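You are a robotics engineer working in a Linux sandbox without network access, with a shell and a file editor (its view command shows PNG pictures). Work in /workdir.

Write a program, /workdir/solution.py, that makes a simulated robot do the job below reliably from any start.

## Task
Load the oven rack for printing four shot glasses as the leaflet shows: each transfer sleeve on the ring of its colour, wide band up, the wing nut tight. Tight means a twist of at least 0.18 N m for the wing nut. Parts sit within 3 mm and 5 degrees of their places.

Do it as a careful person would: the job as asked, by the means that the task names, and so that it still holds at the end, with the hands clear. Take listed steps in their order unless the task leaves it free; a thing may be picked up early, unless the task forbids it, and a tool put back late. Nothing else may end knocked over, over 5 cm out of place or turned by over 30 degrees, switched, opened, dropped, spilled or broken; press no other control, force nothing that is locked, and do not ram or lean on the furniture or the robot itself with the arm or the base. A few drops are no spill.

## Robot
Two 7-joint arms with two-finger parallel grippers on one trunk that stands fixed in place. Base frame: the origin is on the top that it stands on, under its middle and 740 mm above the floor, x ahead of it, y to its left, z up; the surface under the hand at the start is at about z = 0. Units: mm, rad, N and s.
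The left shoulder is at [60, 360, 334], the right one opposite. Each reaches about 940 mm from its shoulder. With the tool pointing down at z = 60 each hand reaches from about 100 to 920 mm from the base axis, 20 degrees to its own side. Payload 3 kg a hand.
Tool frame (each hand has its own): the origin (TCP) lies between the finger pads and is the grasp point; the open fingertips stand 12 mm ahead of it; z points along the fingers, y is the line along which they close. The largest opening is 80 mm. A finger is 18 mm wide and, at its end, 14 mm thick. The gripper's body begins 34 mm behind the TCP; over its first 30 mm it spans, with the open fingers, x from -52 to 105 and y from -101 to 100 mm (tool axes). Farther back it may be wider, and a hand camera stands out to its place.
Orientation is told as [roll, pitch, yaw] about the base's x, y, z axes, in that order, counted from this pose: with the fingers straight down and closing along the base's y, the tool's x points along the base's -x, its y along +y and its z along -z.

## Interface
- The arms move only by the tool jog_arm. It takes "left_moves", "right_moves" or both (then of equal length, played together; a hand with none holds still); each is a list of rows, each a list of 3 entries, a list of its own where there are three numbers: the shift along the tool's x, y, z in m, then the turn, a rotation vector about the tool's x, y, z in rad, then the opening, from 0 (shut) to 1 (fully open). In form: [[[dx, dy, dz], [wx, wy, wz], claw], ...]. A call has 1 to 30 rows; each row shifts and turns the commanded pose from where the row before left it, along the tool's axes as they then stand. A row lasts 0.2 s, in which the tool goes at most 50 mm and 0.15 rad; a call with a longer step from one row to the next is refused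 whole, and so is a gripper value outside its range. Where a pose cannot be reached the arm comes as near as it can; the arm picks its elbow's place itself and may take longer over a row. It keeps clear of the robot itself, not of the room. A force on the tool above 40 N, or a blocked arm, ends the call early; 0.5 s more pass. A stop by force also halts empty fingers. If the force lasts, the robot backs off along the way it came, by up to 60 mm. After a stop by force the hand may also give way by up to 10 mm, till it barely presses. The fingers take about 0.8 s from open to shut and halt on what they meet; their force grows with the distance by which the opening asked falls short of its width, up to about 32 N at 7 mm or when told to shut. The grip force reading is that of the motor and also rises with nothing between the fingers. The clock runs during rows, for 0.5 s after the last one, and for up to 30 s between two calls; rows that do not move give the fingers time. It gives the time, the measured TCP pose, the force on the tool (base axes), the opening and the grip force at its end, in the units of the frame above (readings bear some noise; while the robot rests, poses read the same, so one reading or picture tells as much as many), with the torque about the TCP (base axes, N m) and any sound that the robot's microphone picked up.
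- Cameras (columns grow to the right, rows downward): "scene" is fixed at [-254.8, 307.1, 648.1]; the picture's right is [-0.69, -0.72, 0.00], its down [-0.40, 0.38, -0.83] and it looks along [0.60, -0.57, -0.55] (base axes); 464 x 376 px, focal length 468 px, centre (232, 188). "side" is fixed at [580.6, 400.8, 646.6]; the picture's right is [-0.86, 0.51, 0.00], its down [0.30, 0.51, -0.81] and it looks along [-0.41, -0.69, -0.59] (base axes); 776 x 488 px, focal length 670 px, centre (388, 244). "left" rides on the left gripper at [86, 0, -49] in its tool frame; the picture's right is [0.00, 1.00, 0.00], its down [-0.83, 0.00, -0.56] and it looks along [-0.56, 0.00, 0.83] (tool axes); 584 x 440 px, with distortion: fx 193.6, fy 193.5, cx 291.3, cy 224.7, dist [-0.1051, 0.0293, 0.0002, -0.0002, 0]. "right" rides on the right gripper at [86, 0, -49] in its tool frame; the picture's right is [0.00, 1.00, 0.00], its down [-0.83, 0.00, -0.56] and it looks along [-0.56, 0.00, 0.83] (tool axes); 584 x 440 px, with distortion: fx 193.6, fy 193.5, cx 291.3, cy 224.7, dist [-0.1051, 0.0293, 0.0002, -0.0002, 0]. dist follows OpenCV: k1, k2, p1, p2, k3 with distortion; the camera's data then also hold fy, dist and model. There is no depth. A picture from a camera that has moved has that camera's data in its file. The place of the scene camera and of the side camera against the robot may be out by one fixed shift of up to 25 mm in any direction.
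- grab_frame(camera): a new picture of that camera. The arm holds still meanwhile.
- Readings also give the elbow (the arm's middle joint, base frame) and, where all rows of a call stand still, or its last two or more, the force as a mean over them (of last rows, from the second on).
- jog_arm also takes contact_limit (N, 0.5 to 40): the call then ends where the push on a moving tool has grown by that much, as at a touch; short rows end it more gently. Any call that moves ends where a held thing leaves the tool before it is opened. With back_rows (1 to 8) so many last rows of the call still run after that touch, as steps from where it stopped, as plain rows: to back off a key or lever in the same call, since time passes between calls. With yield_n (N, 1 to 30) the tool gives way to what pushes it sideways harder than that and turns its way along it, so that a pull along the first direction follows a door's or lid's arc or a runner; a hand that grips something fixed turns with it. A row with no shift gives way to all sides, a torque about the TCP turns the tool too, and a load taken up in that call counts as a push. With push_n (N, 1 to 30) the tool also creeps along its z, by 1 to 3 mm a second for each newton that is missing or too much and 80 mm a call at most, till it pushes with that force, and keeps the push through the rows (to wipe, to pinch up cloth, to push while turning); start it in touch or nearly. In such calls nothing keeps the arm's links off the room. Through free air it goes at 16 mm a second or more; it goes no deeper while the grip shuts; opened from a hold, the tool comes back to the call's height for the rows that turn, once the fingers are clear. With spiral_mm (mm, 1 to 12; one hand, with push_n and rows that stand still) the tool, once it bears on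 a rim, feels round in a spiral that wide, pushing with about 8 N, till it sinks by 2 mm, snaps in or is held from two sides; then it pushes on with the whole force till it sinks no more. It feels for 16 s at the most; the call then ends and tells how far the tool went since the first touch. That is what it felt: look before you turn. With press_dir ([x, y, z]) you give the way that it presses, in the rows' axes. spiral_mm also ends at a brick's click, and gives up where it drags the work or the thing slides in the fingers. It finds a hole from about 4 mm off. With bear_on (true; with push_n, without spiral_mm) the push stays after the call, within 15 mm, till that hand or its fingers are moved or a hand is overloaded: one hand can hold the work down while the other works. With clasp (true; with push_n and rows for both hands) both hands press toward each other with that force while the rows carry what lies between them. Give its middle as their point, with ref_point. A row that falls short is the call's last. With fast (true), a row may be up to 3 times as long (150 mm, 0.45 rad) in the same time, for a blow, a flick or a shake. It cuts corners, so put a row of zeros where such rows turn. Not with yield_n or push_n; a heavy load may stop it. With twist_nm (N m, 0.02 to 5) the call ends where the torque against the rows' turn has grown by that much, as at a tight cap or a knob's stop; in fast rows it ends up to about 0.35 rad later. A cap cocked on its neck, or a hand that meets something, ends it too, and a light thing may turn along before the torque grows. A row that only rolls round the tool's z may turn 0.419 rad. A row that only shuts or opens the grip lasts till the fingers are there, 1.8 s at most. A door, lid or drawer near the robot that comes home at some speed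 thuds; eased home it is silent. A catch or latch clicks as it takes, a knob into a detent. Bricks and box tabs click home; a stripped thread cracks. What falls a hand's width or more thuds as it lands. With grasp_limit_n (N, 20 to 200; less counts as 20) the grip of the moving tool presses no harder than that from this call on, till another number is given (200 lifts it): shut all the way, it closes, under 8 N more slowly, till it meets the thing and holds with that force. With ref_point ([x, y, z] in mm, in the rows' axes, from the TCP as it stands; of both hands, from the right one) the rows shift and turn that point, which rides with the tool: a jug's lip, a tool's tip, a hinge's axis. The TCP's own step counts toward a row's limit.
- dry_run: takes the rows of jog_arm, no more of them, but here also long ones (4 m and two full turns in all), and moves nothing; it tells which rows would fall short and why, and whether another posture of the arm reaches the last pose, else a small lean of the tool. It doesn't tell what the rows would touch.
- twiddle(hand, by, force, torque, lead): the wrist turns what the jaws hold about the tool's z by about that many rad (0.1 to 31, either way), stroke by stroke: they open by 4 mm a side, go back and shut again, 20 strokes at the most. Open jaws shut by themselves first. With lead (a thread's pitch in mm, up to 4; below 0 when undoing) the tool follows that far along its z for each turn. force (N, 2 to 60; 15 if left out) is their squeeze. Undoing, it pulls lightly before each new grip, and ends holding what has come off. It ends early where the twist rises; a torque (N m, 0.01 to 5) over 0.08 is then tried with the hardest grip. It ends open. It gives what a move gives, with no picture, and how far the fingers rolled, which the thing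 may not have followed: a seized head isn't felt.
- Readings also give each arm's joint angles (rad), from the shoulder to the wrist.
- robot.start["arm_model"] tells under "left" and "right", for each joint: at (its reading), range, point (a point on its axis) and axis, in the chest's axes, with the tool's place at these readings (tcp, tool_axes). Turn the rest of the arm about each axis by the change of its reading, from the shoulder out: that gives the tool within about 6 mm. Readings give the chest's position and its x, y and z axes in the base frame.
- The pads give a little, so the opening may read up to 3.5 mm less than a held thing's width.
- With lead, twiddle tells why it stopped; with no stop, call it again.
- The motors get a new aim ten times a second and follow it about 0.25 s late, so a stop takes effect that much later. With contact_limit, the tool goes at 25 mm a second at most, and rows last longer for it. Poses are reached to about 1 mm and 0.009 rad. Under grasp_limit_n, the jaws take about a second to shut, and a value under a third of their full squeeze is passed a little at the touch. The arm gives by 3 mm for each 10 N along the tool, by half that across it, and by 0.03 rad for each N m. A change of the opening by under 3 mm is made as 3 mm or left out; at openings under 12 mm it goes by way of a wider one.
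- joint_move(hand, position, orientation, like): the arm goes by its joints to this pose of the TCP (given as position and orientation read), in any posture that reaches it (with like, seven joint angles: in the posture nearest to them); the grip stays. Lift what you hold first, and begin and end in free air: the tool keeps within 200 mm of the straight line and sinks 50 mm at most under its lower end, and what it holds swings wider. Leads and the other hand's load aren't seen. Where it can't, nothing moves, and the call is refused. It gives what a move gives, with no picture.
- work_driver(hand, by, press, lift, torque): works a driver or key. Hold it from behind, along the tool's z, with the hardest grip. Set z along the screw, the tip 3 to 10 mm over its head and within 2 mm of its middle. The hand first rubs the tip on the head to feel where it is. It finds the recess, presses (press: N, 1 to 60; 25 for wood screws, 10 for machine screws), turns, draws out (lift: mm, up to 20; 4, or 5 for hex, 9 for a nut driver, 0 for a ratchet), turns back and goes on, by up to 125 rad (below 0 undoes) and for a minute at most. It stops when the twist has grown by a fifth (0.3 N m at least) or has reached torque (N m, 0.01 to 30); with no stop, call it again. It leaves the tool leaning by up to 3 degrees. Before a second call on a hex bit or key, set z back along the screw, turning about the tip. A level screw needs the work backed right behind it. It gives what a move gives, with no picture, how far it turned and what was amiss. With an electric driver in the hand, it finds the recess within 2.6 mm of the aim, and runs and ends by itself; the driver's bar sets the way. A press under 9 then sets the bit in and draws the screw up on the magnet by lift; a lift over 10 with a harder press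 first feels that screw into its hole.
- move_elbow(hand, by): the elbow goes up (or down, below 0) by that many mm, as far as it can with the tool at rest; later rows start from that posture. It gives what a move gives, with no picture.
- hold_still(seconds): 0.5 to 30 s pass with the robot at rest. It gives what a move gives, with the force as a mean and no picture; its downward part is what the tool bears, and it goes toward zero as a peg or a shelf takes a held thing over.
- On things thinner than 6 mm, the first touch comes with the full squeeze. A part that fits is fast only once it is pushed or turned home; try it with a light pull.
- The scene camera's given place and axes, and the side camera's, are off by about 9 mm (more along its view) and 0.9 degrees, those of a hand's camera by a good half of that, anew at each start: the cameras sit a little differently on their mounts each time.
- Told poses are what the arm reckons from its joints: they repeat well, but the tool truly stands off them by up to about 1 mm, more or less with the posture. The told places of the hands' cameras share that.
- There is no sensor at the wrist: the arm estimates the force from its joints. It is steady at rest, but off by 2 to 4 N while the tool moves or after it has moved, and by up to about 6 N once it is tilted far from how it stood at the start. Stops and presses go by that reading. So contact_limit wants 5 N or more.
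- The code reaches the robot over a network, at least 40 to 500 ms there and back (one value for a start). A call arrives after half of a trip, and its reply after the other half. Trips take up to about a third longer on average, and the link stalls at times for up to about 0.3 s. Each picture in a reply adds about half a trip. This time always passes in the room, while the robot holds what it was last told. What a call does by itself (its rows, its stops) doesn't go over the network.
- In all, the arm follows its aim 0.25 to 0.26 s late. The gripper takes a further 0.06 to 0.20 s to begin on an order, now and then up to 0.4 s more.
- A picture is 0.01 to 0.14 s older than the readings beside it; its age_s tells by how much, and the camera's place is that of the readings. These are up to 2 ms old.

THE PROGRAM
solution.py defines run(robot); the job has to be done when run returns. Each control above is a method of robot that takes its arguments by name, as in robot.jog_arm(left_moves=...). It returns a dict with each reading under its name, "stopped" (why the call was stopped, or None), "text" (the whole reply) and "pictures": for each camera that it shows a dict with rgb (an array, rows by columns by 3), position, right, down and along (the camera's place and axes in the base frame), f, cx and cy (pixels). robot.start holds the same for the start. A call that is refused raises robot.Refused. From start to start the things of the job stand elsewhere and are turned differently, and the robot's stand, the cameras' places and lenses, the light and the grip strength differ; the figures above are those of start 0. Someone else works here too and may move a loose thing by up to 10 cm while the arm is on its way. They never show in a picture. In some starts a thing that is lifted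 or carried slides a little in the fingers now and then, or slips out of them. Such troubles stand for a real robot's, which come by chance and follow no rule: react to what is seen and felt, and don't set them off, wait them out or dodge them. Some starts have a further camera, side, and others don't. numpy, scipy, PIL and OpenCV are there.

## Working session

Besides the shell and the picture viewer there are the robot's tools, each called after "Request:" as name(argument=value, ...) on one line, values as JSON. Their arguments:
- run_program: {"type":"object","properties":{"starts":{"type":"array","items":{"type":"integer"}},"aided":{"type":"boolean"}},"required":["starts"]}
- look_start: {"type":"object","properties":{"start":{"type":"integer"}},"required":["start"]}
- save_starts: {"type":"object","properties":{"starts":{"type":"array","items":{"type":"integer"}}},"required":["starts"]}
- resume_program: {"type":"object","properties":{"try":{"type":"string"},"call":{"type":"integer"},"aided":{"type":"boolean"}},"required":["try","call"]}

Start 0 reads:
t: 0.0
left_position: [609.7, -4.1, 295.2]
left_orientation: [0.0, 0.0, 0.0]
left_force: [0.0, 0.0, 0.0]
left_wrist_torque: [0.0, 0.0, 0.0]
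left_width: 79.9
left_finger_force: 0.0
left_joint angles: [0.504, 0.37, 0.094, 1.662, -0.038, 1.112, 0.607]
left_elbow: [223.0, 260.9, 599.0]
right_position: [353.0, -460.4, 341.8]
right_orientation: [0.0, 0.0, 0.0]
right_force: [0.0, 0.0, 0.0]
right_wrist_torque: [0.0, 0.0, 0.0]
right_width: 79.9
right_finger_force: 0.0
right_joint angles: [-0.325, -0.787, -0.005, 2.74, -0.003, 1.189, -0.328]
right_elbow: [-97.1, -308.0, 616.0]
chest position: [-0.1, -0.0, 334.0]
chest axes: [[1.0, 0.0004, 0.0], [-0.0004, 1.0, 0.0], [0.0, 0.0, 1.0]]
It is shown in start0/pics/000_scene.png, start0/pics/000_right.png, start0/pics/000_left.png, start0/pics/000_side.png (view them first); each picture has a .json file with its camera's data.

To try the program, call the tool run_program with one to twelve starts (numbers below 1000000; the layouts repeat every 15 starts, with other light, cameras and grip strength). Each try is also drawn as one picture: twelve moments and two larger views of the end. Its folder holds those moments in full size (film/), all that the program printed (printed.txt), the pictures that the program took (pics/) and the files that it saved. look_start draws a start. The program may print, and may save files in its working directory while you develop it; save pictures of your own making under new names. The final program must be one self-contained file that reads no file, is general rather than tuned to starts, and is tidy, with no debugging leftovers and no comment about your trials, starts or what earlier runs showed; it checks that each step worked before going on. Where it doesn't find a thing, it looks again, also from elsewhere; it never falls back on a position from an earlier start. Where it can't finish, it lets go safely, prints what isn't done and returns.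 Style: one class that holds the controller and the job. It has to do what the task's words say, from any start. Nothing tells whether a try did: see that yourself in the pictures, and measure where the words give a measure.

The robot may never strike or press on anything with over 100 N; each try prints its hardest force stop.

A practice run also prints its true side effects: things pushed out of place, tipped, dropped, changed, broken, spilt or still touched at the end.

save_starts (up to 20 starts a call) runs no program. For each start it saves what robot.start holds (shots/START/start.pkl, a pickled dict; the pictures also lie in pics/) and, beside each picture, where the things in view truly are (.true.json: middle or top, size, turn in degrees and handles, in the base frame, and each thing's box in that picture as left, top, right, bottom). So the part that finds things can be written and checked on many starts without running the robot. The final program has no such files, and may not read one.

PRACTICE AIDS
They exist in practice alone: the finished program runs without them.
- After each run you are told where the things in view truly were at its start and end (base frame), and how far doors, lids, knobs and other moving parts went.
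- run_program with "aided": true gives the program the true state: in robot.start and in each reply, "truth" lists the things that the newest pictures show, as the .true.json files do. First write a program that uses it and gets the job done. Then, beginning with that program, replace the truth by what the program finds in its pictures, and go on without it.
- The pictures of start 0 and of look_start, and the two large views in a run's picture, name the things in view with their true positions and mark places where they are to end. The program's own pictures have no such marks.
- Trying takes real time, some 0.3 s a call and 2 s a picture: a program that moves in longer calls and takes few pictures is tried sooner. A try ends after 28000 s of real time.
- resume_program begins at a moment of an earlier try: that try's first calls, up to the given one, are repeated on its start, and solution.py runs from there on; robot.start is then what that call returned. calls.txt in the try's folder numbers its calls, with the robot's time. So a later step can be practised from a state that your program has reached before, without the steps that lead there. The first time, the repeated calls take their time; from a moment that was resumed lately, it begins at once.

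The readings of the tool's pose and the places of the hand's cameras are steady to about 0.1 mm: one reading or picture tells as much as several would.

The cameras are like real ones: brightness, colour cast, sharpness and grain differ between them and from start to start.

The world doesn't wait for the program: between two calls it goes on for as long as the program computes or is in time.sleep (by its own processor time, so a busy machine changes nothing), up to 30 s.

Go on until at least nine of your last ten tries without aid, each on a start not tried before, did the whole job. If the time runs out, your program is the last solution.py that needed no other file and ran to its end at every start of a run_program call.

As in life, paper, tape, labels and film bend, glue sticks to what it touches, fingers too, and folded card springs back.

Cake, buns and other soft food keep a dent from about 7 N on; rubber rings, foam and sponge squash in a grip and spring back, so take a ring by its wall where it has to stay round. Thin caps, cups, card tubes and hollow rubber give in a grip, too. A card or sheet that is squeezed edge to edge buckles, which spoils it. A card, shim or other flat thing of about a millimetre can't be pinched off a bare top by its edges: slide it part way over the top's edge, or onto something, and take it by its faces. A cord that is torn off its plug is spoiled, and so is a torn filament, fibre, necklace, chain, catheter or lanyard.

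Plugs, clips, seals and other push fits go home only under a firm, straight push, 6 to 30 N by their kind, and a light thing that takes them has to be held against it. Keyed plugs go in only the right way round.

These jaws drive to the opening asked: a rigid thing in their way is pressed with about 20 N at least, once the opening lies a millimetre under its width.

```bash
cd /workdir; ls -laR . | head -50; for f in start0/pics/*.json; do echo $f; cat $f; echo; done
```

```text
.:
total 16
drwxr-xr-x  4 agent agent 4096 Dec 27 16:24 .
drwxr-xr-x 22 root  root  4096 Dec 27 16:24 ..
drwxr-xr-x  2 agent agent 4096 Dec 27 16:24 pics
drwxr-xr-x  3 agent agent 4096 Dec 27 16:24 start0

./pics:
total 8
drwxr-xr-x 2 agent agent 4096 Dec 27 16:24 .
drwxr-xr-x 4 agent agent 4096 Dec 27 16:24 ..

./start0:
total 12
drwxr-xr-x 3 agent agent 4096 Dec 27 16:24 .
drwxr-xr-x 4 agent agent 4096 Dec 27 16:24 ..
drwxr-xr-x 2 agent agent 4096 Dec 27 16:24 pics

./start0/pics:
total 1520
drwxr-xr-x 2 agent agent   4096 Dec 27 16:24 .
drwxr-xr-x 3 agent agent   4096 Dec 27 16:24 ..
-rw-r--r-- 1 agent agent    268 Jan  1  1970 000_left.json
-rw-r--r-- 1 agent agent 290957 Jan  1  1970 000_left.png
-rw-r--r-- 1 agent agent    273 Jan  1  1970 000_right.json
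-rw-r--r-- 1 agent agent 377953 Jan  1  1970 000_right.png
-rw-r--r-- 1 agent agent    196 Jan  1  1970 000_scene.json
-rw-r--r-- 1 agent agent 305248 Jan  1  1970 000_scene.png
-rw-r--r-- 1 agent agent    193 Jan  1  1970 000_side.json
-rw-r--r-- 1 agent agent 545397 Jan  1  1970 000_side.png
start0/pics/000_left.json
{"position": [523.8, -5.0, 343.6], "right": [0.0003, 1.0, 0.0006], "down": [0.8279, -0.0005, 0.561], "along": [0.561, 0.0003, -0.8279], "f": 193.6, "cx": 291.3, "cy": 224.7, "fy": 193.5, "dist": [-0.1051, 0.0293, 0.0002, -0.0002, 0], "model": "radial", "age_s": 0.103}
start0/pics/000_right.json
{"position": [266.7, -461.0, 392.0], "right": [-0.0006, 1.0, -0.0001], "down": [0.8275, 0.0006, 0.5614], "along": [0.5614, 0.0003, -0.8275], "f": 193.6, "cx": 291.3, "cy": 224.7, "fy": 193.5, "dist": [-0.1051, 0.0293, 0.0002, -0.0002, 0], "model": "radial", "age_s": 0.108}
start0/pics/000_scene.json
{"position": [-254.8, 307.1, 648.1], "right": [-0.689, -0.7247, 0.0], "down": [-0.3994, 0.3798, -0.8344], "along": [0.6047, -0.5749, -0.5512], "f": 467.7, "cx": 232.0, "cy": 188.0, "age_s": 0.122}
start0/pics/000_side.json
{"position": [580.6, 400.8, 646.6], "right": [-0.8592, 0.5116, 0.0], "down": [0.3018, 0.5069, -0.8074], "along": [-0.4131, -0.6938, -0.59], "f": 670.4, "cx": 388.0, "cy": 244.0, "age_s": 0.109}
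```

View /workdir/start0/pics/000_scene.png

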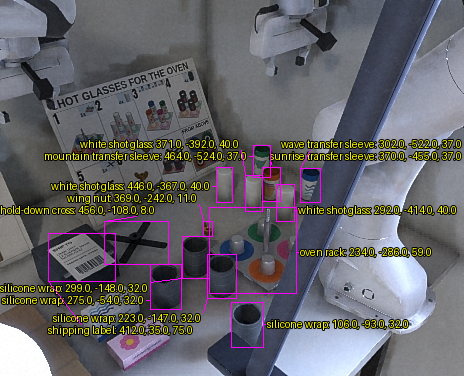

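View /workdir/start0/pics/000_side.png

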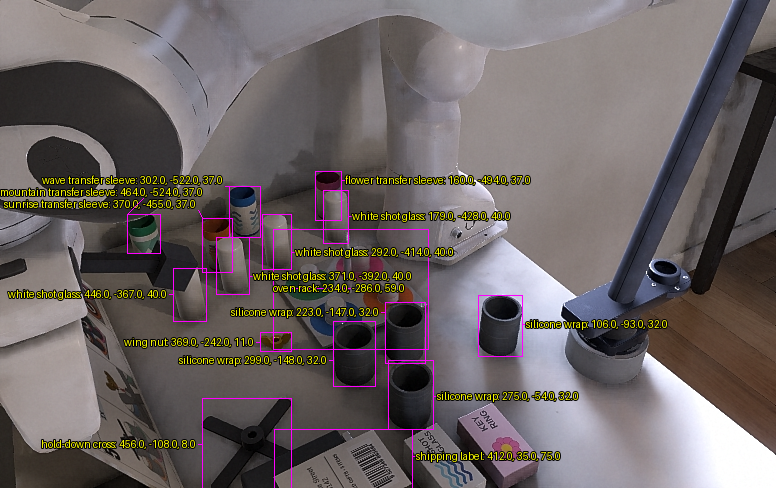

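View /workdir/start0/pics/000_left.png

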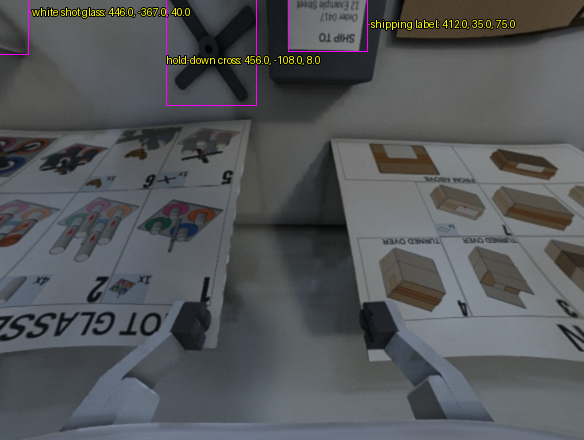

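View /workdir/start0/pics/000_right.png

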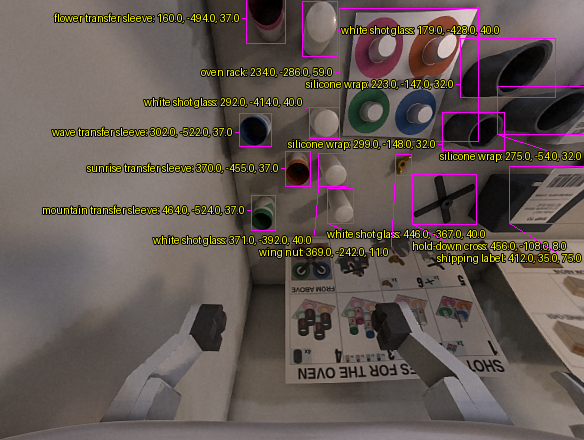

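Request:
save_starts(starts=[0,1,2,3,4,5,6,7,8,9,10,11,12,13,14])

```text
shots/0: start.pkl, pics/000_scene.true.json, pics/000_right.true.json, pics/000_left.true.json, pics/000_side.true.json
shots/1: start.pkl, pics/000_scene.true.json, pics/000_right.true.json, pics/000_left.true.json, pics/000_side.true.json
shots/2: start.pkl, pics/000_scene.true.json, pics/000_right.true.json, pics/000_left.true.json, pics/000_side.true.json
shots/3: start.pkl, pics/000_scene.true.json, pics/000_right.true.json, pics/000_left.true.json, pics/000_side.true.json
shots/4: start.pkl, pics/000_scene.true.json, pics/000_right.true.json, pics/000_left.true.json, pics/000_side.true.json
shots/5: start.pkl, pics/000_scene.true.json, pics/000_right.true.json, pics/000_left.true.json, pics/000_side.true.json
shots/6: start.pkl, pics/000_scene.true.json, pics/000_right.true.json, pics/000_left.true.json, pics/000_side.true.json
shots/7: start.pkl, pics/000_scene.true.json, pics/000_right.true.json, pics/000_left.true.json, pics/000_side.true.json
shots/8: start.pkl, pics/000_scene.true.json, pics/000_right.true.json, pics/000_left.true.json, pics/000_side.true.json
shots/9: start.pkl, pics/000_scene.true.json, pics/000_right.true.json, pics/000_left.true.json, pics/000_side.true.json
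shots/10: start.pkl, pics/000_scene.true.json, pics/000_right.true.json, pics/000_left.true.json, pics/000_side.true.json
shots/11: start.pkl, pics/000_scene.true.json, pics/000_right.true.json, pics/000_left.true.json, pics/000_side.true.json
shots/12: start.pkl, pics/000_scene.true.json, pics/000_right.true.json, pics/000_left.true.json, pics/000_side.true.json
shots/13: start.pkl, pics/000_scene.true.json, pics/000_right.true.json, pics/000_left.true.json, pics/000_side.true.json
shots/14: start.pkl, pics/000_scene.true.json, pics/000_right.true.json, pics/000_left.true.json, pics/000_side.true.json
```

```bash
cd /workdir; nproc; free -g; python3 -c "
import numpy, scipy, cv2, PIL, sys
print(sys.version, numpy.__version__, scipy.__version__, cv2.__version__, PIL.__version__)"; pip list 2>/dev/null
```

```text
2
               total        used        free      shared  buff/cache   available
Mem:               3           0           3           0           0           3
Swap:              0           0           0
3.13.15 (main, Aug  5 2026, 12:25:43) [GCC 15.3.0] 2.3.5 1.16.1 4.12.0 12.3.0
```

```bash
cd /workdir; ls -R shots/0; python3 -c "
import pickle,json
d=pickle.load(open('shots/0/start.pkl','rb'))
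for k,v in d.items():
    if k=='pictures':
        for c,p in v.items():
            print(c,{a:(b if a!='rgb' else b.shape) for a,b in p.items()})
    else: print(k,':',v)
"; cat shots/0/pics/000_right.true.json
```

```text
shots/0:
pics
start.pkl

shots/0/pics:
000_left.json
000_left.png
000_left.true.json
000_right.json
000_right.png
000_right.true.json
000_scene.json
000_scene.png
000_scene.true.json
000_side.json
000_side.png
000_side.true.json
stopped : None
text : t: 0.0
left_position: [609.7, -4.1, 295.2]
left_orientation: [0.0, 0.0, 0.0]
left_force: [0.0, 0.0, 0.0]
left_wrist_torque: [0.0, 0.0, 0.0]
left_width: 79.9
left_finger_force: 0.0
left_joint angles: [0.504, 0.37, 0.094, 1.662, -0.038, 1.112, 0.607]
left_elbow: [223.0, 260.9, 599.0]
right_position: [353.0, -460.4, 341.8]
right_orientation: [0.0, 0.0, 0.0]
right_force: [0.0, 0.0, 0.0]
right_wrist_torque: [0.0, 0.0, 0.0]
right_width: 79.9
right_finger_force: 0.0
right_joint angles: [-0.325, -0.787, -0.005, 2.74, -0.003, 1.189, -0.328]
right_elbow: [-97.1, -308.0, 616.0]
chest position: [-0.1, -0.0, 334.0]
chest axes: [[1.0, 0.0004, 0.0], [-0.0004, 1.0, 0.0], [0.0, 0.0, 1.0]]
t : 0.0
left_position : [609.7, -4.1, 295.2]
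left_orientation : [0.0, 0.0, 0.0]
left_force : [0.0, 0.0, 0.0]
left_wrist_torque : [0.0, 0.0, 0.0]
left_width : 79.9
left_finger_force : 0.0
left_joint angles : [0.504, 0.37, 0.094, 1.662, -0.038, 1.112, 0.607]
left_elbow : [223.0, 260.9, 599.0]
right_position : [353.0, -460.4, 341.8]
right_orientation : [0.0, 0.0, 0.0]
right_force : [0.0, 0.0, 0.0]
right_wrist_torque : [0.0, 0.0, 0.0]
right_width : 79.9
right_finger_force : 0.0
right_joint angles : [-0.325, -0.787, -0.005, 2.74, -0.003, 1.189, -0.328]
right_elbow : [-97.1, -308.0, 616.0]
chest position : [-0.1, -0.0, 334.0]
chest axes : [[1.0, 0.0004, 0.0], [-0.0004, 1.0, 0.0], [0.0, 0.0, 1.0]]
scene {'position': array([-254.8,  307.1,  648.1]), 'right': array([-0.689 , -0.7247,  0.    ]), 'down': array([-0.3994,  0.3798, -0.8344]), 'along': array([ 0.6047, -0.5749, -0.5512]), 'f': 467.7, 'cx': 232.0, 'cy': 188.0, 'age_s': 0.122, 'rgb': (376, 464, 3)}
right {'position': array([ 266.7, -461. ,  392. ]), 'right': array([-6.e-04,  1.e+00, -1.e-04]), 'down': array([8.275e-01, 6.000e-04, 5.614e-01]), 'along': array([ 5.614e-01,  3.000e-04, -8.275e-01]), 'f': 193.6, 'cx': 291.3, 'cy': 224.7, 'fy': 193.5, 'dist': array([-0.1051,  0.0293,  0.0002, -0.0002,  0.    ]), 'model': 'radial', 'age_s': 0.108, 'rgb': (440, 584, 3)}
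left {'position': array([523.8,  -5. , 343.6]), 'right': array([3.e-04, 1.e+00, 6.e-04]), 'down': array([ 8.279e-01, -5.000e-04,  5.610e-01]), 'along': array([ 5.610e-01,  3.000e-04, -8.279e-01]), 'f': 193.6, 'cx': 291.3, 'cy': 224.7, 'fy': 193.5, 'dist': array([-0.1051,  0.0293,  0.0002, -0.0002,  0.    ]), 'model': 'radial', 'age_s': 0.103, 'rgb': (440, 584, 3)}
side {'position': array([580.6, 400.8, 646.6]), 'right': array([-0.8592,  0.5116,  0.    ]), 'down': array([ 0.3018,  0.5069, -0.8074]), 'along': array([-0.4131, -0.6938, -0.59  ]), 'f': 670.4, 'cx': 388.0, 'cy': 244.0, 'age_s': 0.109, 'rgb': (488, 776, 3)}
arm_model : {'left': {'at': [0.50405, 0.37036, 0.0939, 1.66225, -0.03787, 1.11177, 0.60772], 'range': [[-2.86234, 2.86234], [-1.72788, 1.72788], [-2.86234, 2.86234], [0.10472, 3.03687], [-2.86234, 2.86234], [-0.57596, 3.12414], [-3.64774, 2.07694]], 'point': [[60.0, 360.0, 0.0], [60.0, 360.0, 0.0], [160.2, 304.7, 294.6], [223.5, 261.0, 264.9], [537.6, 45.9, 168.3], [537.6, 45.9, 168.3], [609.7, -4.3, 61.2]], 'axis': [[0.0, 0.0, -1.0], [0.483, 0.8756, 0.0], [-0.317, 0.1749, -0.9322], [0.5574, 0.8295, -0.0339], [-0.7352, 0.5122, 0.444], [0.5717, 0.8205, 0.0], [0.0008, -0.0006, 1.0]], 'slides': [False, False, False, False, False, False, False], 'tcp': [609.6, -4.2, -38.8], 'tool_axes': [[-1.0, 0.0009, 0.0008], [0.0009, 1.0, 0.0006], [-0.0008, 0.0006, -1.0]]}, 'right': {'at': [-0.32515, -0.78732, -0.00541, 2.73982, -0.00419, 1.18927, -0.32777], 'range': [[-2.86234, 2.86234], [-1.72788, 1.72788], [-2.86234, 2.86234], [0.10472, 3.03687], [-2.86234, 2.86234], [-0.57596, 3.12414], [-3.64774, 2.07694]], 'point': [[60.0, -360.0, 0.0], [60.0, -360.0, 0.0], [-152.1, -288.5, 223.1], [-97.1, -307.5, 281.5], [269.3, -432.4, 215.0], [269.3, -432.4, 215.0], [352.6, -460.7, 108.0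]], 'axis': [[0.0, 0.0, 1.0], [0.3195, 0.9476, 0.0], [-0.6713, 0.2263, 0.7058], [0.3232, 0.9463, 0.0039], [0.8787, -0.2985, -0.3726], [0.3217, 0.9468, 0.0], [-0.0002, 0.0001, -1.0]], 'slides': [False, False, False, False, False, False, False], 'tcp': [352.6, -460.6, 8.0], 'tool_axes': [[-1.0, -0.0002, 0.0002], [-0.0002, 1.0, 0.0001], [-0.0002, 0.0001, -1.0]]}}
{"time_s": 0.0, "things": [{"name": "oven rack", "centre": [234.0, -286.0, 59.0], "size": [170.0, 170.0, 118.0], "yaw": -90.0, "tilt": 0, "foot_top_z": [0.0, 118.0], "box": [339, 8, 478, 141]}, {"name": "white shot glass", "centre": [179.0, -428.0, 40.0], "size": [38.0, 38.0, 80.0], "yaw": -70.0, "tilt": 0, "foot_top_z": [0.0, 80.0], "box": [302, 1, 337, 56]}, {"name": "sunrise transfer sleeve", "centre": [370.0, -455.0, 37.0], "size": [42.0, 42.0, 74.0], "yaw": -89.0, "tilt": 0, "foot_top_z": [0.0, 74.0], "box": [285, 151, 310, 186]}, {"name": "silicone wrap", "centre": [223.0, -147.0, 32.0], "size": [52.0, 51.0, 64.0], "yaw": -76.0, "tilt": 0, "foot_top_z": [0.0, 64.0], "box": [460, 38, 555, 97]}, {"name": "white shot glass", "centre": [292.0, -414.0, 40.0], "size": [38.0, 38.0, 80.0], "yaw": -76.0, "tilt": 0, "foot_top_z": [0.0, 80.0], "box": [309, 107, 339, 138]}, {"name": "flower transfer sleeve", "centre": [160.0, -494.0, 37.0], "size": [42.0, 42.0, 74.0], "yaw": -84.0, "tilt": 0, "foot_top_z": [0.0, 74.0], "box": [246, -1, 285, 43]}, {"name": "silicone wrap", "centre": [106.0, -93.0, 32.0], "size": [52.0, 51.0, 64.0], "yaw": -85.0, "tilt": 0, "foot_top_z": [0.0, 64.0]}, {"name": "white shot glass", "centre": [446.0, -367.0, 40.0], "size": [38.0, 38.0, 80.0], "yaw": -96.0, "tilt": 0, "foot_top_z": [0.0, 80.0], "box": [327, 188, 353, 223]}, {"name": "mountain transfer sleeve", "centre": [464.0, -524.0, 37.0],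 "size": [42.0, 42.0, 74.0], "yaw": -86.0, "tilt": 0, "foot_top_z": [0.0, 74.0], "box": [251, 195, 275, 230]}, {"name": "silicone wrap", "centre": [299.0, -148.0, 32.0], "size": [52.0, 51.0, 64.0], "yaw": -80.0, "tilt": 0, "foot_top_z": [0.0, 64.0], "box": [442, 112, 504, 150]}, {"name": "white shot glass", "centre": [371.0, -392.0, 40.0], "size": [38.0, 38.0, 80.0], "yaw": -81.0, "tilt": 0, "foot_top_z": [0.0, 80.0], "box": [318, 153, 347, 186]}, {"name": "wave transfer sleeve", "centre": [302.0, -522.0, 37.0], "size": [42.0, 42.0, 74.0], "yaw": -15.0, "tilt": 0, "foot_top_z": [0.0, 74.0], "box": [239, 113, 271, 146]}, {"name": "silicone wrap", "centre": [275.0, -54.0, 32.0], "size": [52.0, 51.0, 64.0], "yaw": -96.0, "tilt": 0, "foot_top_z": [0.0, 64.0], "box": [497, 86, 596, 134]}, {"name": "hold-down cross", "centre": [456.0, -108.0, 8.0], "size": [109.0, 109.0, 16.0], "yaw": -102.0, "tilt": 0, "foot_top_z": [0.0, 16.0], "box": [412, 174, 476, 224]}, {"name": "wing nut", "centre": [369.0, -242.0, 11.0], "size": [42.0, 18.0, 22.0], "yaw": -18.0, "tilt": 0, "foot_top_z": [0.0, 22.0], "box": [395, 154, 411, 175]}, {"name": "shipping label", "centre": [412.0, 35.0, 75.0], "size": [76.0, 114.0, 0.0], "yaw": -90.0, "tilt": 0, "foot_top_z": [75.0, 76.0], "box": [509, 166, 604, 223]}]}
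```

```bash
cd /workdir; python3 -c "
import json,glob
for s in range(15):
    seen={}
    for f in glob.glob(f'shots/{s}/pics/*.true.json'):
        for t in json.load(open(f))['things']:
            seen[(t['name'],tuple(t['centre']))]=t
    print('--',s)
    import pickle
    d=pickle.load(open(f'shots/{s}/start.pkl','rb'))
    print('L',d['left_position'],'R',d['right_position'],d['right_orientation'],'chest',d['chest position'], list(d['pictures']))
    for k in sorted(seen): 
        t=seen[k]; print('   ',t['name'],t['centre'],t['size'],t['yaw'],t['tilt'], {a:b for a,b in t.items() if a not in ('name','centre','size','yaw','tilt','box','foot_top_z')})
"
```

```text
-- 0
L [609.7, -4.1, 295.2] R [353.0, -460.4, 341.8] [0.0, 0.0, 0.0] chest [-0.1, -0.0, 334.0] ['scene', 'right', 'left', 'side']
    flower transfer sleeve [160.0, -494.0, 37.0] [42.0, 42.0, 74.0] -84.0 0 {}
    hold-down cross [456.0, -108.0, 8.0] [109.0, 109.0, 16.0] -102.0 0 {}
    mountain transfer sleeve [464.0, -524.0, 37.0] [42.0, 42.0, 74.0] -86.0 0 {}
    oven rack [234.0, -286.0, 59.0] [170.0, 170.0, 118.0] -90.0 0 {}
    shipping label [412.0, 35.0, 75.0] [76.0, 114.0, 0.0] -90.0 0 {}
    silicone wrap [106.0, -93.0, 32.0] [52.0, 51.0, 64.0] -85.0 0 {}
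    silicone wrap [223.0, -147.0, 32.0] [52.0, 51.0, 64.0] -76.0 0 {}
    silicone wrap [275.0, -54.0, 32.0] [52.0, 51.0, 64.0] -96.0 0 {}
    silicone wrap [299.0, -148.0, 32.0] [52.0, 51.0, 64.0] -80.0 0 {}
    sunrise transfer sleeve [370.0, -455.0, 37.0] [42.0, 42.0, 74.0] -89.0 0 {}
    wave transfer sleeve [302.0, -522.0, 37.0] [42.0, 42.0, 74.0] -15.0 0 {}
    white shot glass [179.0, -428.0, 40.0] [38.0, 38.0, 80.0] -70.0 0 {}
    white shot glass [292.0, -414.0, 40.0] [38.0, 38.0, 80.0] -76.0 0 {}
    white shot glass [371.0, -392.0, 40.0] [38.0, 38.0, 80.0] -81.0 0 {}
    white shot glass [446.0, -367.0, 40.0] [38.0, 38.0, 80.0] -96.0 0 {}
    wing nut [369.0, -242.0, 11.0] [42.0, 18.0, 22.0] -18.0 0 {}
-- 1
L [532.5, -42.6, 343.7] R [378.4, -429.9, 278.3] [0.0, -0.002, 0.002] chest [0.0, 0.0, 333.9] ['scene', 'right', 'left', 'side']
    hold-down cross [426.0, -220.0, 8.0] [109.0, 109.0, 16.0] -96.0 0 {}
    leaflet [601.0, -415.0, 139.0] [420.0, 170.0, 277.0] -92.0 0 {}
    mountain transfer sleeve [437.0, -595.0, 37.0] [42.0, 42.0, 74.0] -39.0 0 {}
    oven rack [291.0, -398.0, 59.0] [170.0, 170.0, 118.0] -94.0 0 {}
    shipping label [412.0, -65.0, 75.0] [76.0, 114.0, 0.0] -90.0 0 {}
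    silicone wrap [179.0, -243.0, 32.0] [52.0, 51.0, 64.0] -71.0 0 {}
    silicone wrap [209.0, -144.0, 32.0] [52.0, 51.0, 64.0] -96.0 0 {}
    silicone wrap [289.0, -176.0, 32.0] [52.0, 51.0, 64.0] -61.0 0 {}
    silicone wrap [299.0, -257.0, 32.0] [52.0, 51.0, 64.0] -101.0 0 {}
    sunrise transfer sleeve [362.0, -618.0, 37.0] [42.0, 42.0, 74.0] -89.0 0 {}
    wave transfer sleeve [303.0, -536.0, 37.0] [42.0, 42.0, 74.0] -28.0 0 {}
    white shot glass [159.0, -516.0, 40.0] [38.0, 38.0, 80.0] -101.0 0 {}
    white shot glass [236.0, -532.0, 40.0] [38.0, 38.0, 80.0] -91.0 0 {}
    white shot glass [436.0, -427.0, 40.0] [38.0, 38.0, 80.0] -63.0 0 {}
    white shot glass [454.0, -502.0, 40.0] [38.0, 38.0, 80.0] -60.0 0 {}
    wing nut [439.0, -345.0, 11.0] [42.0, 18.0, 22.0] 4.0 0 {}
-- 2
L [635.1, -13.8, 336.1] R [322.3, -404.3, 353.4] [0.0, 0.0, 0.002] chest [0.1, -0.1, 334.1] ['scene', 'right', 'left', 'side']
    flower transfer sleeve [218.0, -494.0, 37.0] [42.0, 42.0, 74.0] -66.0 0 {}
    hold-down cross [431.0, -116.0, 8.0] [109.0, 109.0, 16.0] -93.0 0 {}
    leaflet [608.0, -245.0, 139.0] [420.0, 170.0, 277.0] -92.0 0 {}
    mountain transfer sleeve [429.0, -486.0, 37.0] [42.0, 42.0, 74.0] -58.0 0 {}
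    oven rack [239.0, -287.0, 59.0] [170.0, 170.0, 118.0] -90.0 0 {}
    silicone wrap [101.0, -93.0, 32.0] [52.0, 51.0, 64.0] -77.0 0 {}
    silicone wrap [235.0, -46.0, 32.0] [52.0, 51.0, 64.0] -90.0 0 {}
    silicone wrap [237.0, -137.0, 32.0] [52.0, 51.0, 64.0] -86.0 0 {}
    silicone wrap [314.0, -138.0, 32.0] [52.0, 51.0, 64.0] -77.0 0 {}
    sunrise transfer sleeve [303.0, -422.0, 37.0] [42.0, 42.0, 74.0] -103.0 0 {}
    wave transfer sleeve [315.0, -494.0, 37.0] [42.0, 42.0, 74.0] -20.0 0 {}
    white shot glass [177.0, -419.0, 40.0] [38.0, 38.0, 80.0] -105.0 0 {}
    white shot glass [371.0, -405.0, 40.0] [38.0, 38.0, 80.0] -124.0 0 {}
    white shot glass [381.0, -329.0, 40.0] [38.0, 38.0, 80.0] -99.0 0 {}
    white shot glass [460.0, -367.0, 40.0] [38.0, 38.0, 80.0] -110.0 0 {}
    wing nut [445.0, -304.0, 11.0] [42.0, 18.0, 22.0] -2.0 0 {}
-- 3
L [482.6, -55.8, 265.0] R [358.1, -498.5, 258.3] [0.0, 0.0, 0.0] chest [0.0, 0.2, 334.1] ['scene', 'right', 'left', 'side']
    flower transfer sleeve [209.0, -601.0, 37.0] [42.0, 42.0, 74.0] -93.0 0 {}
    hold-down cross [435.0, -229.0, 8.0] [109.0, 109.0, 16.0] -83.0 0 {}
    mountain transfer sleeve [452.0, -551.0, 37.0] [42.0, 42.0, 74.0] -60.0 0 {}
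    oven rack [261.0, -397.0, 59.0] [170.0, 170.0, 118.0] -90.0 0 {}
    shipping label [412.0, -65.0, 75.0] [76.0, 114.0, 0.0] -90.0 0 {}
    silicone wrap [117.0, -171.0, 32.0] [52.0, 51.0, 64.0] -60.0 0 {}
    silicone wrap [229.0, -237.0, 32.0] [52.0, 51.0, 64.0] -90.0 0 {}
    silicone wrap [287.0, -151.0, 32.0] [52.0, 51.0, 64.0] -73.0 0 {}
    silicone wrap [317.0, -263.0, 32.0] [52.0, 51.0, 64.0] -82.0 0 {}
    sunrise transfer sleeve [359.0, -591.0, 37.0] [42.0, 42.0, 74.0] -79.0 0 {}
    wave transfer sleeve [277.0, -615.0, 37.0] [42.0, 42.0, 74.0] -49.0 0 {}
    white shot glass [131.0, -512.0, 40.0] [38.0, 38.0, 80.0] -127.0 0 {}
    white shot glass [383.0, -430.0, 40.0] [38.0, 38.0, 80.0] -91.0 0 {}
    white shot glass [450.0, -477.0, 40.0] [38.0, 38.0, 80.0] -73.0 0 {}
    white shot glass [466.0, -409.0, 40.0] [38.0, 38.0, 80.0] -71.0 0 {}
    wing nut [451.0, -331.0, 11.0] [42.0, 18.0, 22.0] -10.0 0 {}
-- 4
L [547.1, -101.3, 325.5] R [426.2, -548.4, 352.9] [0.002, 0.0, 0.0] chest [-0.0, 0.1, 334.1] ['scene', 'right', 'left', 'side']
    flower transfer sleeve [182.0, -627.0, 37.0] [42.0, 42.0, 74.0] -102.0 0 {}
    hold-down cross [422.0, -206.0, 8.0] [109.0, 109.0, 16.0] -87.0 0 {}
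    mountain transfer sleeve [449.0, -632.0, 37.0] [42.0, 42.0, 74.0] -52.0 0 {}
    oven rack [269.0, -400.0, 59.0] [170.0, 170.0, 118.0] -92.0 0 {}
    shipping label [412.0, -65.0, 75.0] [76.0, 114.0, 0.0] -90.0 0 {}
    silicone wrap [157.0, -143.0, 32.0] [52.0, 51.0, 64.0] -91.0 0 {}
    silicone wrap [179.0, -263.0, 32.0] [52.0, 51.0, 64.0] -100.0 0 {}
    silicone wrap [268.0, -150.0, 32.0] [52.0, 51.0, 64.0] -83.0 0 {}
    silicone wrap [277.0, -240.0, 32.0] [52.0, 51.0, 64.0] -84.0 0 {}
    sunrise transfer sleeve [359.0, -607.0, 37.0] [42.0, 42.0, 74.0] -94.0 0 {}
    wave transfer sleeve [347.0, -531.0, 37.0] [42.0, 42.0, 74.0] -15.0 0 {}
    white shot glass [128.0, -497.0, 40.0] [38.0, 38.0, 80.0] -79.0 0 {}
    white shot glass [286.0, -529.0, 40.0] [38.0, 38.0, 80.0] -88.0 0 {}
    white shot glass [407.0, -419.0, 40.0] [38.0, 38.0, 80.0] -115.0 0 {}
    white shot glass [423.0, -515.0, 40.0] [38.0, 38.0, 80.0] -64.0 0 {}
    wing nut [445.0, -322.0, 11.0] [42.0, 18.0, 22.0] -28.0 0 {}
-- 5
L [556.6, -60.4, 316.9] R [451.7, -497.4, 305.9] [-0.002, 0.002, 0.002] chest [-0.1, -0.0, 334.0] ['scene', 'right', 'left', 'side']
    hold-down cross [425.0, -210.0, 8.0] [109.0, 109.0, 16.0] -84.0 0 {}
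    label feeder [438.0, -65.0, 38.0] [120.0, 118.0, 75.0] -90.0 0 {}
    leaflet [608.0, -396.0, 139.0] [420.0, 170.0, 277.0] -93.0 0 {}
    mountain transfer sleeve [448.0, -568.0, 37.0] [42.0, 42.0, 74.0] -65.0 0 {}
    oven rack [245.0, -390.0, 59.0] [170.0, 170.0, 118.0] -93.0 0 {}
    shipping label [412.0, -65.0, 75.0] [76.0, 114.0, 0.0] -90.0 0 {}
    silicone wrap [169.0, -147.0, 32.0] [52.0, 51.0, 64.0] -106.0 0 {}
    silicone wrap [220.0, -243.0, 32.0] [52.0, 51.0, 64.0] -114.0 0 {}
    silicone wrap [298.0, -154.0, 32.0] [52.0, 51.0, 64.0] -82.0 0 {}
    silicone wrap [313.0, -253.0, 32.0] [52.0, 51.0, 64.0] -97.0 0 {}
    sunrise transfer sleeve [363.0, -638.0, 37.0] [42.0, 42.0, 74.0] -83.0 0 {}
    wave transfer sleeve [279.0, -599.0, 37.0] [42.0, 42.0, 74.0] -47.0 0 {}
    white shot glass [290.0, -532.0, 40.0] [38.0, 38.0, 80.0] -94.0 0 {}
    white shot glass [377.0, -529.0, 40.0] [38.0, 38.0, 80.0] -105.0 0 {}
    white shot glass [403.0, -463.0, 40.0] [38.0, 38.0, 80.0] -78.0 0 {}
    wing nut [459.0, -346.0, 11.0] [42.0, 18.0, 22.0] -53.0 0 {}
-- 6
L [564.9, -73.4, 353.1] R [428.7, -455.0, 255.3] [0.0, 0.0, 0.0] chest [0.2, -0.1, 334.0] ['scene', 'right', 'left', 'side']
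    hold-down cross [414.0, -226.0, 8.0] [109.0, 109.0, 16.0] -96.0 0 {}
    leaflet [595.0, -361.0, 139.0] [420.0, 170.0, 277.0] -87.0 0 {}
    mountain transfer sleeve [450.0, -617.0, 37.0] [42.0, 42.0, 74.0] -38.0 0 {}
    oven rack [237.0, -397.0, 59.0] [170.0, 170.0, 118.0] -85.0 0 {}
    shipping label [412.0, -65.0, 75.0] [76.0, 114.0, 0.0] -90.0 0 {}
    silicone wrap [176.0, -252.0, 32.0] [52.0, 51.0, 64.0] -97.0 0 {}
    silicone wrap [234.0, -159.0, 32.0] [52.0, 51.0, 64.0] -95.0 0 {}
    silicone wrap [266.0, -240.0, 32.0] [52.0, 51.0, 64.0] -107.0 0 {}
    silicone wrap [305.0, -165.0, 32.0] [52.0, 51.0, 64.0] -90.0 0 {}
    sunrise transfer sleeve [365.0, -624.0, 37.0] [42.0, 42.0, 74.0] -108.0 0 {}
    wave transfer sleeve [260.0, -609.0, 37.0] [42.0, 42.0, 74.0] -50.0 0 {}
    white shot glass [224.0, -534.0, 40.0] [38.0, 38.0, 80.0] -97.0 0 {}
    white shot glass [294.0, -531.0, 40.0] [38.0, 38.0, 80.0] -83.0 0 {}
    white shot glass [394.0, -498.0, 40.0] [38.0, 38.0, 80.0] -88.0 0 {}
    white shot glass [403.0, -406.0, 40.0] [38.0, 38.0, 80.0] -85.0 0 {}
    wing nut [445.0, -345.0, 11.0] [42.0, 18.0, 22.0] -17.0 0 {}
-- 7
L [603.8, -18.7, 324.2] R [335.8, -471.6, 352.8] [0.002, -0.004, -0.003] chest [0.0, 0.0, 333.9] ['scene', 'right', 'left', 'side']
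    flower transfer sleeve [181.0, -501.0, 37.0] [42.0, 42.0, 74.0] -49.0 0 {}
    hold-down cross [461.0, -130.0, 8.0] [109.0, 109.0, 16.0] -85.0 0 {}
    leaflet [628.0, -232.0, 139.0] [420.0, 170.0, 277.0] -90.0 0 {}
    mountain transfer sleeve [371.0, -494.0, 37.0] [42.0, 42.0, 74.0] -80.0 0 {}
    oven rack [255.0, -291.0, 59.0] [170.0, 170.0, 118.0] -81.0 0 {}
    silicone wrap [104.0, -204.0, 32.0] [52.0, 51.0, 64.0] -76.0 0 {}
    silicone wrap [118.0, -63.0, 32.0] [52.0, 51.0, 64.0] -85.0 0 {}
    silicone wrap [250.0, -89.0, 32.0] [52.0, 51.0, 64.0] -108.0 0 {}
    silicone wrap [346.0, -138.0, 32.0] [52.0, 51.0, 64.0] -78.0 0 {}
    sunrise transfer sleeve [434.0, -406.0, 37.0] [42.0, 42.0, 74.0] -114.0 0 {}
    wave transfer sleeve [265.0, -536.0, 37.0] [42.0, 42.0, 74.0] -31.0 0 {}
    white shot glass [211.0, -423.0, 40.0] [38.0, 38.0, 80.0] -88.0 0 {}
    white shot glass [290.0, -426.0, 40.0] [38.0, 38.0, 80.0] -90.0 0 {}
    white shot glass [441.0, -341.0, 40.0] [38.0, 38.0, 80.0] -79.0 0 {}
    white shot glass [509.0, -333.0, 40.0] [38.0, 38.0, 80.0] -90.0 0 {}
    wing nut [424.0, -261.0, 11.0] [42.0, 18.0, 22.0] -49.0 0 {}
-- 8
L [554.6, -76.5, 306.2] R [412.3, -433.4, 354.1] [-0.002, -0.002, 0.0] chest [0.2, -0.0, 334.0] ['scene', 'right', 'left', 'side']
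    hold-down cross [437.0, -218.0, 8.0] [109.0, 109.0, 16.0] -89.0 0 {}
    label feeder [438.0, -65.0, 38.0] [120.0, 118.0, 75.0] -90.0 0 {}
    mountain transfer sleeve [501.0, -580.0, 37.0] [42.0, 42.0, 74.0] -60.0 0 {}
    oven rack [238.0, -386.0, 59.0] [170.0, 170.0, 118.0] -93.0 0 {}
    shipping label [412.0, -65.0, 75.0] [76.0, 114.0, 0.0] -90.0 0 {}
    silicone wrap [157.0, -185.0, 32.0] [52.0, 51.0, 64.0] -89.0 0 {}
    silicone wrap [226.0, -246.0, 32.0] [52.0, 51.0, 64.0] -90.0 0 {}
    silicone wrap [259.0, -149.0, 32.0] [52.0, 51.0, 64.0] -111.0 0 {}
    silicone wrap [306.0, -248.0, 32.0] [52.0, 51.0, 64.0] -88.0 0 {}
    sunrise transfer sleeve [295.0, -527.0, 37.0] [42.0, 42.0, 74.0] -104.0 0 {}
    wave transfer sleeve [330.0, -629.0, 37.0] [42.0, 42.0, 74.0] -44.0 0 {}
    white shot glass [198.0, -528.0, 40.0] [38.0, 38.0, 80.0] -104.0 0 {}
    white shot glass [395.0, -438.0, 40.0] [38.0, 38.0, 80.0] -116.0 0 {}
    white shot glass [421.0, -504.0, 40.0] [38.0, 38.0, 80.0] -109.0 0 {}
    white shot glass [475.0, -437.0, 40.0] [38.0, 38.0, 80.0] -97.0 0 {}
    wing nut [412.0, -336.0, 11.0] [42.0, 18.0, 22.0] -12.0 0 {}
-- 9
L [555.8, -68.4, 296.6] R [421.7, -541.1, 336.2] [0.0, 0.0, 0.002] chest [-0.1, -0.1, 334.0] ['scene', 'right', 'left', 'side']
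    flower transfer sleeve [182.0, -594.0, 37.0] [42.0, 42.0, 74.0] -54.0 0 {}
    hold-down cross [413.0, -201.0, 8.0] [109.0, 109.0, 16.0] -87.0 0 {}
    mountain transfer sleeve [407.0, -626.0, 37.0] [42.0, 42.0, 74.0] -72.0 0 {}
    oven rack [247.0, -384.0, 59.0] [170.0, 170.0, 118.0] -92.0 0 {}
    shipping label [412.0, -65.0, 75.0] [76.0, 114.0, 0.0] -90.0 0 {}
    silicone wrap [222.0, -173.0, 32.0] [52.0, 51.0, 64.0] -90.0 0 {}
    silicone wrap [226.0, -247.0, 32.0] [52.0, 51.0, 64.0] -96.0 0 {}
    silicone wrap [302.0, -238.0, 32.0] [52.0, 51.0, 64.0] -92.0 0 {}
    silicone wrap [311.0, -141.0, 32.0] [52.0, 51.0, 64.0] -87.0 0 {}
    sunrise transfer sleeve [362.0, -554.0, 37.0] [42.0, 42.0, 74.0] -94.0 0 {}
    wave transfer sleeve [265.0, -606.0, 37.0] [42.0, 42.0, 74.0] -48.0 0 {}
    white shot glass [227.0, -507.0, 40.0] [38.0, 38.0, 80.0] -86.0 0 {}
    white shot glass [299.0, -519.0, 40.0] [38.0, 38.0, 80.0] -87.0 0 {}
    white shot glass [404.0, -435.0, 40.0] [38.0, 38.0, 80.0] -102.0 0 {}
    white shot glass [429.0, -518.0, 40.0] [38.0, 38.0, 80.0] -113.0 0 {}
    wing nut [377.0, -328.0, 11.0] [42.0, 18.0, 22.0] -32.0 0 {}
-- 10
L [632.8, -14.1, 248.3] R [397.3, -541.1, 320.2] [0.002, -0.002, -0.002] chest [-0.1, -0.0, 334.0] ['scene', 'right', 'left', 'side']
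    flower transfer sleeve [149.0, -621.0, 37.0] [42.0, 42.0, 74.0] -77.0 0 {}
    hold-down cross [429.0, -227.0, 8.0] [109.0, 109.0, 16.0] -93.0 0 {}
    leaflet [658.0, 175.0, 139.0] [420.0, 170.0, 277.0] -90.0 0 {}
    mountain transfer sleeve [454.0, -584.0, 37.0] [42.0, 42.0, 74.0] -35.0 0 {}
    oven rack [257.0, -394.0, 59.0] [170.0, 170.0, 118.0] -92.0 0 {}
    silicone wrap [134.0, -159.0, 32.0] [52.0, 51.0, 64.0] -119.0 0 {}
    silicone wrap [221.0, -237.0, 32.0] [52.0, 51.0, 64.0] -89.0 0 {}
    silicone wrap [291.0, -247.0, 32.0] [52.0, 51.0, 64.0] -89.0 0 {}
    silicone wrap [306.0, -158.0, 32.0] [52.0, 51.0, 64.0] -79.0 0 {}
    sunrise transfer sleeve [365.0, -625.0, 37.0] [42.0, 42.0, 74.0] -85.0 0 {}
    wave transfer sleeve [278.0, -574.0, 37.0] [42.0, 42.0, 74.0] -2.0 0 {}
    white shot glass [206.0, -523.0, 40.0] [38.0, 38.0, 80.0] -79.0 0 {}
    white shot glass [291.0, -518.0, 40.0] [38.0, 38.0, 80.0] -91.0 0 {}
    white shot glass [419.0, -455.0, 40.0] [38.0, 38.0, 80.0] -86.0 0 {}
    white shot glass [431.0, -514.0, 40.0] [38.0, 38.0, 80.0] -92.0 0 {}
    wing nut [468.0, -380.0, 11.0] [42.0, 18.0, 22.0] -31.0 0 {}
-- 11
L [525.8, -33.9, 288.6] R [694.5, -359.5, 240.8] [0.0, 0.0, 0.0] chest [-0.1, 0.1, 334.0] ['scene', 'right', 'left', 'side']
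    hold-down cross [424.0, -225.0, 8.0] [109.0, 109.0, 16.0] -87.0 0 {}
    leaflet [585.0, -441.0, 139.0] [420.0, 170.0, 277.0] -90.0 0 {}
    mountain transfer sleeve [443.0, -622.0, 37.0] [42.0, 42.0, 74.0] -67.0 0 {}
    oven rack [293.0, -384.0, 59.0] [170.0, 170.0, 118.0] -89.0 0 {}
    shipping label [412.0, -65.0, 75.0] [76.0, 114.0, 0.0] -90.0 0 {}
    silicone wrap [150.0, -267.0, 32.0] [52.0, 51.0, 64.0] -106.0 0 {}
    silicone wrap [234.0, -191.0, 32.0] [52.0, 51.0, 64.0] -78.0 0 {}
    silicone wrap [305.0, -248.0, 32.0] [52.0, 51.0, 64.0] -90.0 0 {}
    silicone wrap [322.0, -174.0, 32.0] [52.0, 51.0, 64.0] -85.0 0 {}
    sunrise transfer sleeve [366.0, -599.0, 37.0] [42.0, 42.0, 74.0] -89.0 0 {}
    wave transfer sleeve [291.0, -603.0, 37.0] [42.0, 42.0, 74.0] -37.0 0 {}
    white shot glass [130.0, -490.0, 40.0] [38.0, 38.0, 80.0] -101.0 0 {}
    white shot glass [248.0, -513.0, 40.0] [38.0, 38.0, 80.0] -80.0 0 {}
    white shot glass [341.0, -525.0, 40.0] [38.0, 38.0, 80.0] -89.0 0 {}
    white shot glass [430.0, -510.0, 40.0] [38.0, 38.0, 80.0] -112.0 0 {}
    wing nut [443.0, -449.0, 11.0] [42.0, 18.0, 22.0] -36.0 0 {}
-- 12
L [632.2, -34.1, 256.7] R [368.0, -489.1, 249.4] [0.0, 0.0, 0.0] chest [0.1, -0.0, 334.1] ['scene', 'right', 'left', 'side']
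    hold-down cross [429.0, -213.0, 8.0] [109.0, 109.0, 16.0] -80.0 0 {}
    leaflet [658.0, 175.0, 139.0] [420.0, 170.0, 277.0] -90.0 0 {}
    mountain transfer sleeve [457.0, -539.0, 37.0] [42.0, 42.0, 74.0] -23.0 0 {}
    oven rack [259.0, -403.0, 59.0] [170.0, 170.0, 118.0] -93.0 0 {}
    shipping label [412.0, -65.0, 75.0] [76.0, 114.0, 0.0] -90.0 0 {}
    silicone wrap [134.0, -160.0, 32.0] [52.0, 51.0, 64.0] -78.0 0 {}
    silicone wrap [218.0, -250.0, 32.0] [52.0, 51.0, 64.0] -88.0 0 {}
    silicone wrap [280.0, -151.0, 32.0] [52.0, 51.0, 64.0] -72.0 0 {}
    silicone wrap [321.0, -257.0, 32.0] [52.0, 51.0, 64.0] -96.0 0 {}
    sunrise transfer sleeve [364.0, -609.0, 37.0] [42.0, 42.0, 74.0] -84.0 0 {}
    wave transfer sleeve [288.0, -595.0, 37.0] [42.0, 42.0, 74.0] 6.0 0 {}
    white shot glass [229.0, -533.0, 40.0] [38.0, 38.0, 80.0] -92.0 0 {}
    white shot glass [292.0, -534.0, 40.0] [38.0, 38.0, 80.0] -89.0 0 {}
    white shot glass [367.0, -528.0, 40.0] [38.0, 38.0, 80.0] -90.0 0 {}
    white shot glass [443.0, -446.0, 40.0] [38.0, 38.0, 80.0] -108.0 0 {}
    wing nut [429.0, -312.0, 11.0] [42.0, 18.0, 22.0] -17.0 0 {}
-- 13
L [521.8, -9.7, 270.7] R [389.2, -469.7, 304.5] [0.0, 0.0, 0.002] chest [0.0, 0.1, 334.0] ['scene', 'right', 'left', 'side']
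    hold-down cross [419.0, -216.0, 8.0] [109.0, 109.0, 16.0] -94.0 0 {}
    label feeder [438.0, -65.0, 38.0] [120.0, 118.0, 75.0] -90.0 0 {}
    mountain transfer sleeve [443.0, -629.0, 37.0] [42.0, 42.0, 74.0] -59.0 0 {}
    oven rack [269.0, -391.0, 59.0] [170.0, 170.0, 118.0] -89.0 0 {}
    shipping label [412.0, -65.0, 75.0] [76.0, 114.0, 0.0] -90.0 0 {}
    silicone wrap [161.0, -162.0, 32.0] [52.0, 51.0, 64.0] -93.0 0 {}
    silicone wrap [219.0, -258.0, 32.0] [52.0, 51.0, 64.0] -92.0 0 {}
    silicone wrap [293.0, -146.0, 32.0] [52.0, 51.0, 64.0] -86.0 0 {}
    silicone wrap [298.0, -252.0, 32.0] [52.0, 51.0, 64.0] -96.0 0 {}
    sunrise transfer sleeve [362.0, -598.0, 37.0] [42.0, 42.0, 74.0] -90.0 0 {}
    wave transfer sleeve [259.0, -604.0, 37.0] [42.0, 42.0, 74.0] -54.0 0 {}
    white shot glass [229.0, -532.0, 40.0] [38.0, 38.0, 80.0] -96.0 0 {}
    white shot glass [290.0, -526.0, 40.0] [38.0, 38.0, 80.0] -90.0 0 {}
    white shot glass [420.0, -526.0, 40.0] [38.0, 38.0, 80.0] -92.0 0 {}
    white shot glass [439.0, -470.0, 40.0] [38.0, 38.0, 80.0] -85.0 0 {}
    wing nut [427.0, -393.0, 11.0] [42.0, 18.0, 22.0] 2.0 0 {}
-- 14
L [531.9, -32.8, 342.0] R [408.4, -422.7, 339.1] [0.0, 0.002, 0.0] chest [-0.1, 0.1, 334.2] ['scene', 'right', 'left', 'side']
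    flower transfer sleeve [162.0, -581.0, 37.0] [42.0, 42.0, 74.0] -53.0 0 {}
    hold-down cross [419.0, -244.0, 8.0] [109.0, 109.0, 16.0] -92.0 0 {}
    mountain transfer sleeve [434.0, -626.0, 37.0] [42.0, 42.0, 74.0] -46.0 0 {}
    oven rack [255.0, -380.0, 59.0] [170.0, 170.0, 118.0] -87.0 0 {}
    shipping label [412.0, -65.0, 75.0] [76.0, 114.0, 0.0] -90.0 0 {}
    silicone wrap [200.0, -149.0, 32.0] [52.0, 51.0, 64.0] -107.0 0 {}
    silicone wrap [223.0, -245.0, 32.0] [52.0, 51.0, 64.0] -91.0 0 {}
    silicone wrap [303.0, -154.0, 32.0] [52.0, 51.0, 64.0] -86.0 0 {}
    silicone wrap [305.0, -245.0, 32.0] [52.0, 51.0, 64.0] -92.0 0 {}
    sunrise transfer sleeve [366.0, -614.0, 37.0] [42.0, 42.0, 74.0] -85.0 0 {}
    wave transfer sleeve [247.0, -594.0, 37.0] [42.0, 42.0, 74.0] -63.0 0 {}
    white shot glass [161.0, -513.0, 40.0] [38.0, 38.0, 80.0] -75.0 0 {}
    white shot glass [280.0, -516.0, 40.0] [38.0, 38.0, 80.0] -86.0 0 {}
    white shot glass [358.0, -534.0, 40.0] [38.0, 38.0, 80.0] -93.0 0 {}
    white shot glass [446.0, -501.0, 40.0] [38.0, 38.0, 80.0] -55.0 0 {}
    wing nut [420.0, -429.0, 11.0] [42.0, 18.0, 22.0] -5.0 0 {}
```

```bash
cd /workdir; mkdir -p tmp; python3 -c "
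from PIL import Image
ims=[Image.open(f'shots/{s}/pics/000_scene.png') for s in range(15)]
W,H=464,376
m=Image.new('RGB',(W*4,H*4))
for i,im in enumerate(ims): m.paste(im,((i%4)*W,(i//4)*H))
m.save('tmp/m_scene.png')
ims=[Image.open(f'shots/{s}/pics/000_right.png') for s in range(15)]
W,H=584,440
m=Image.new('RGB',(W*4,H*4))
for i,im in enumerate(ims): m.paste(im,((i%4)*W,(i//4)*H))
m.save('tmp/m_right.png')
"
```

```text
(no output)
```

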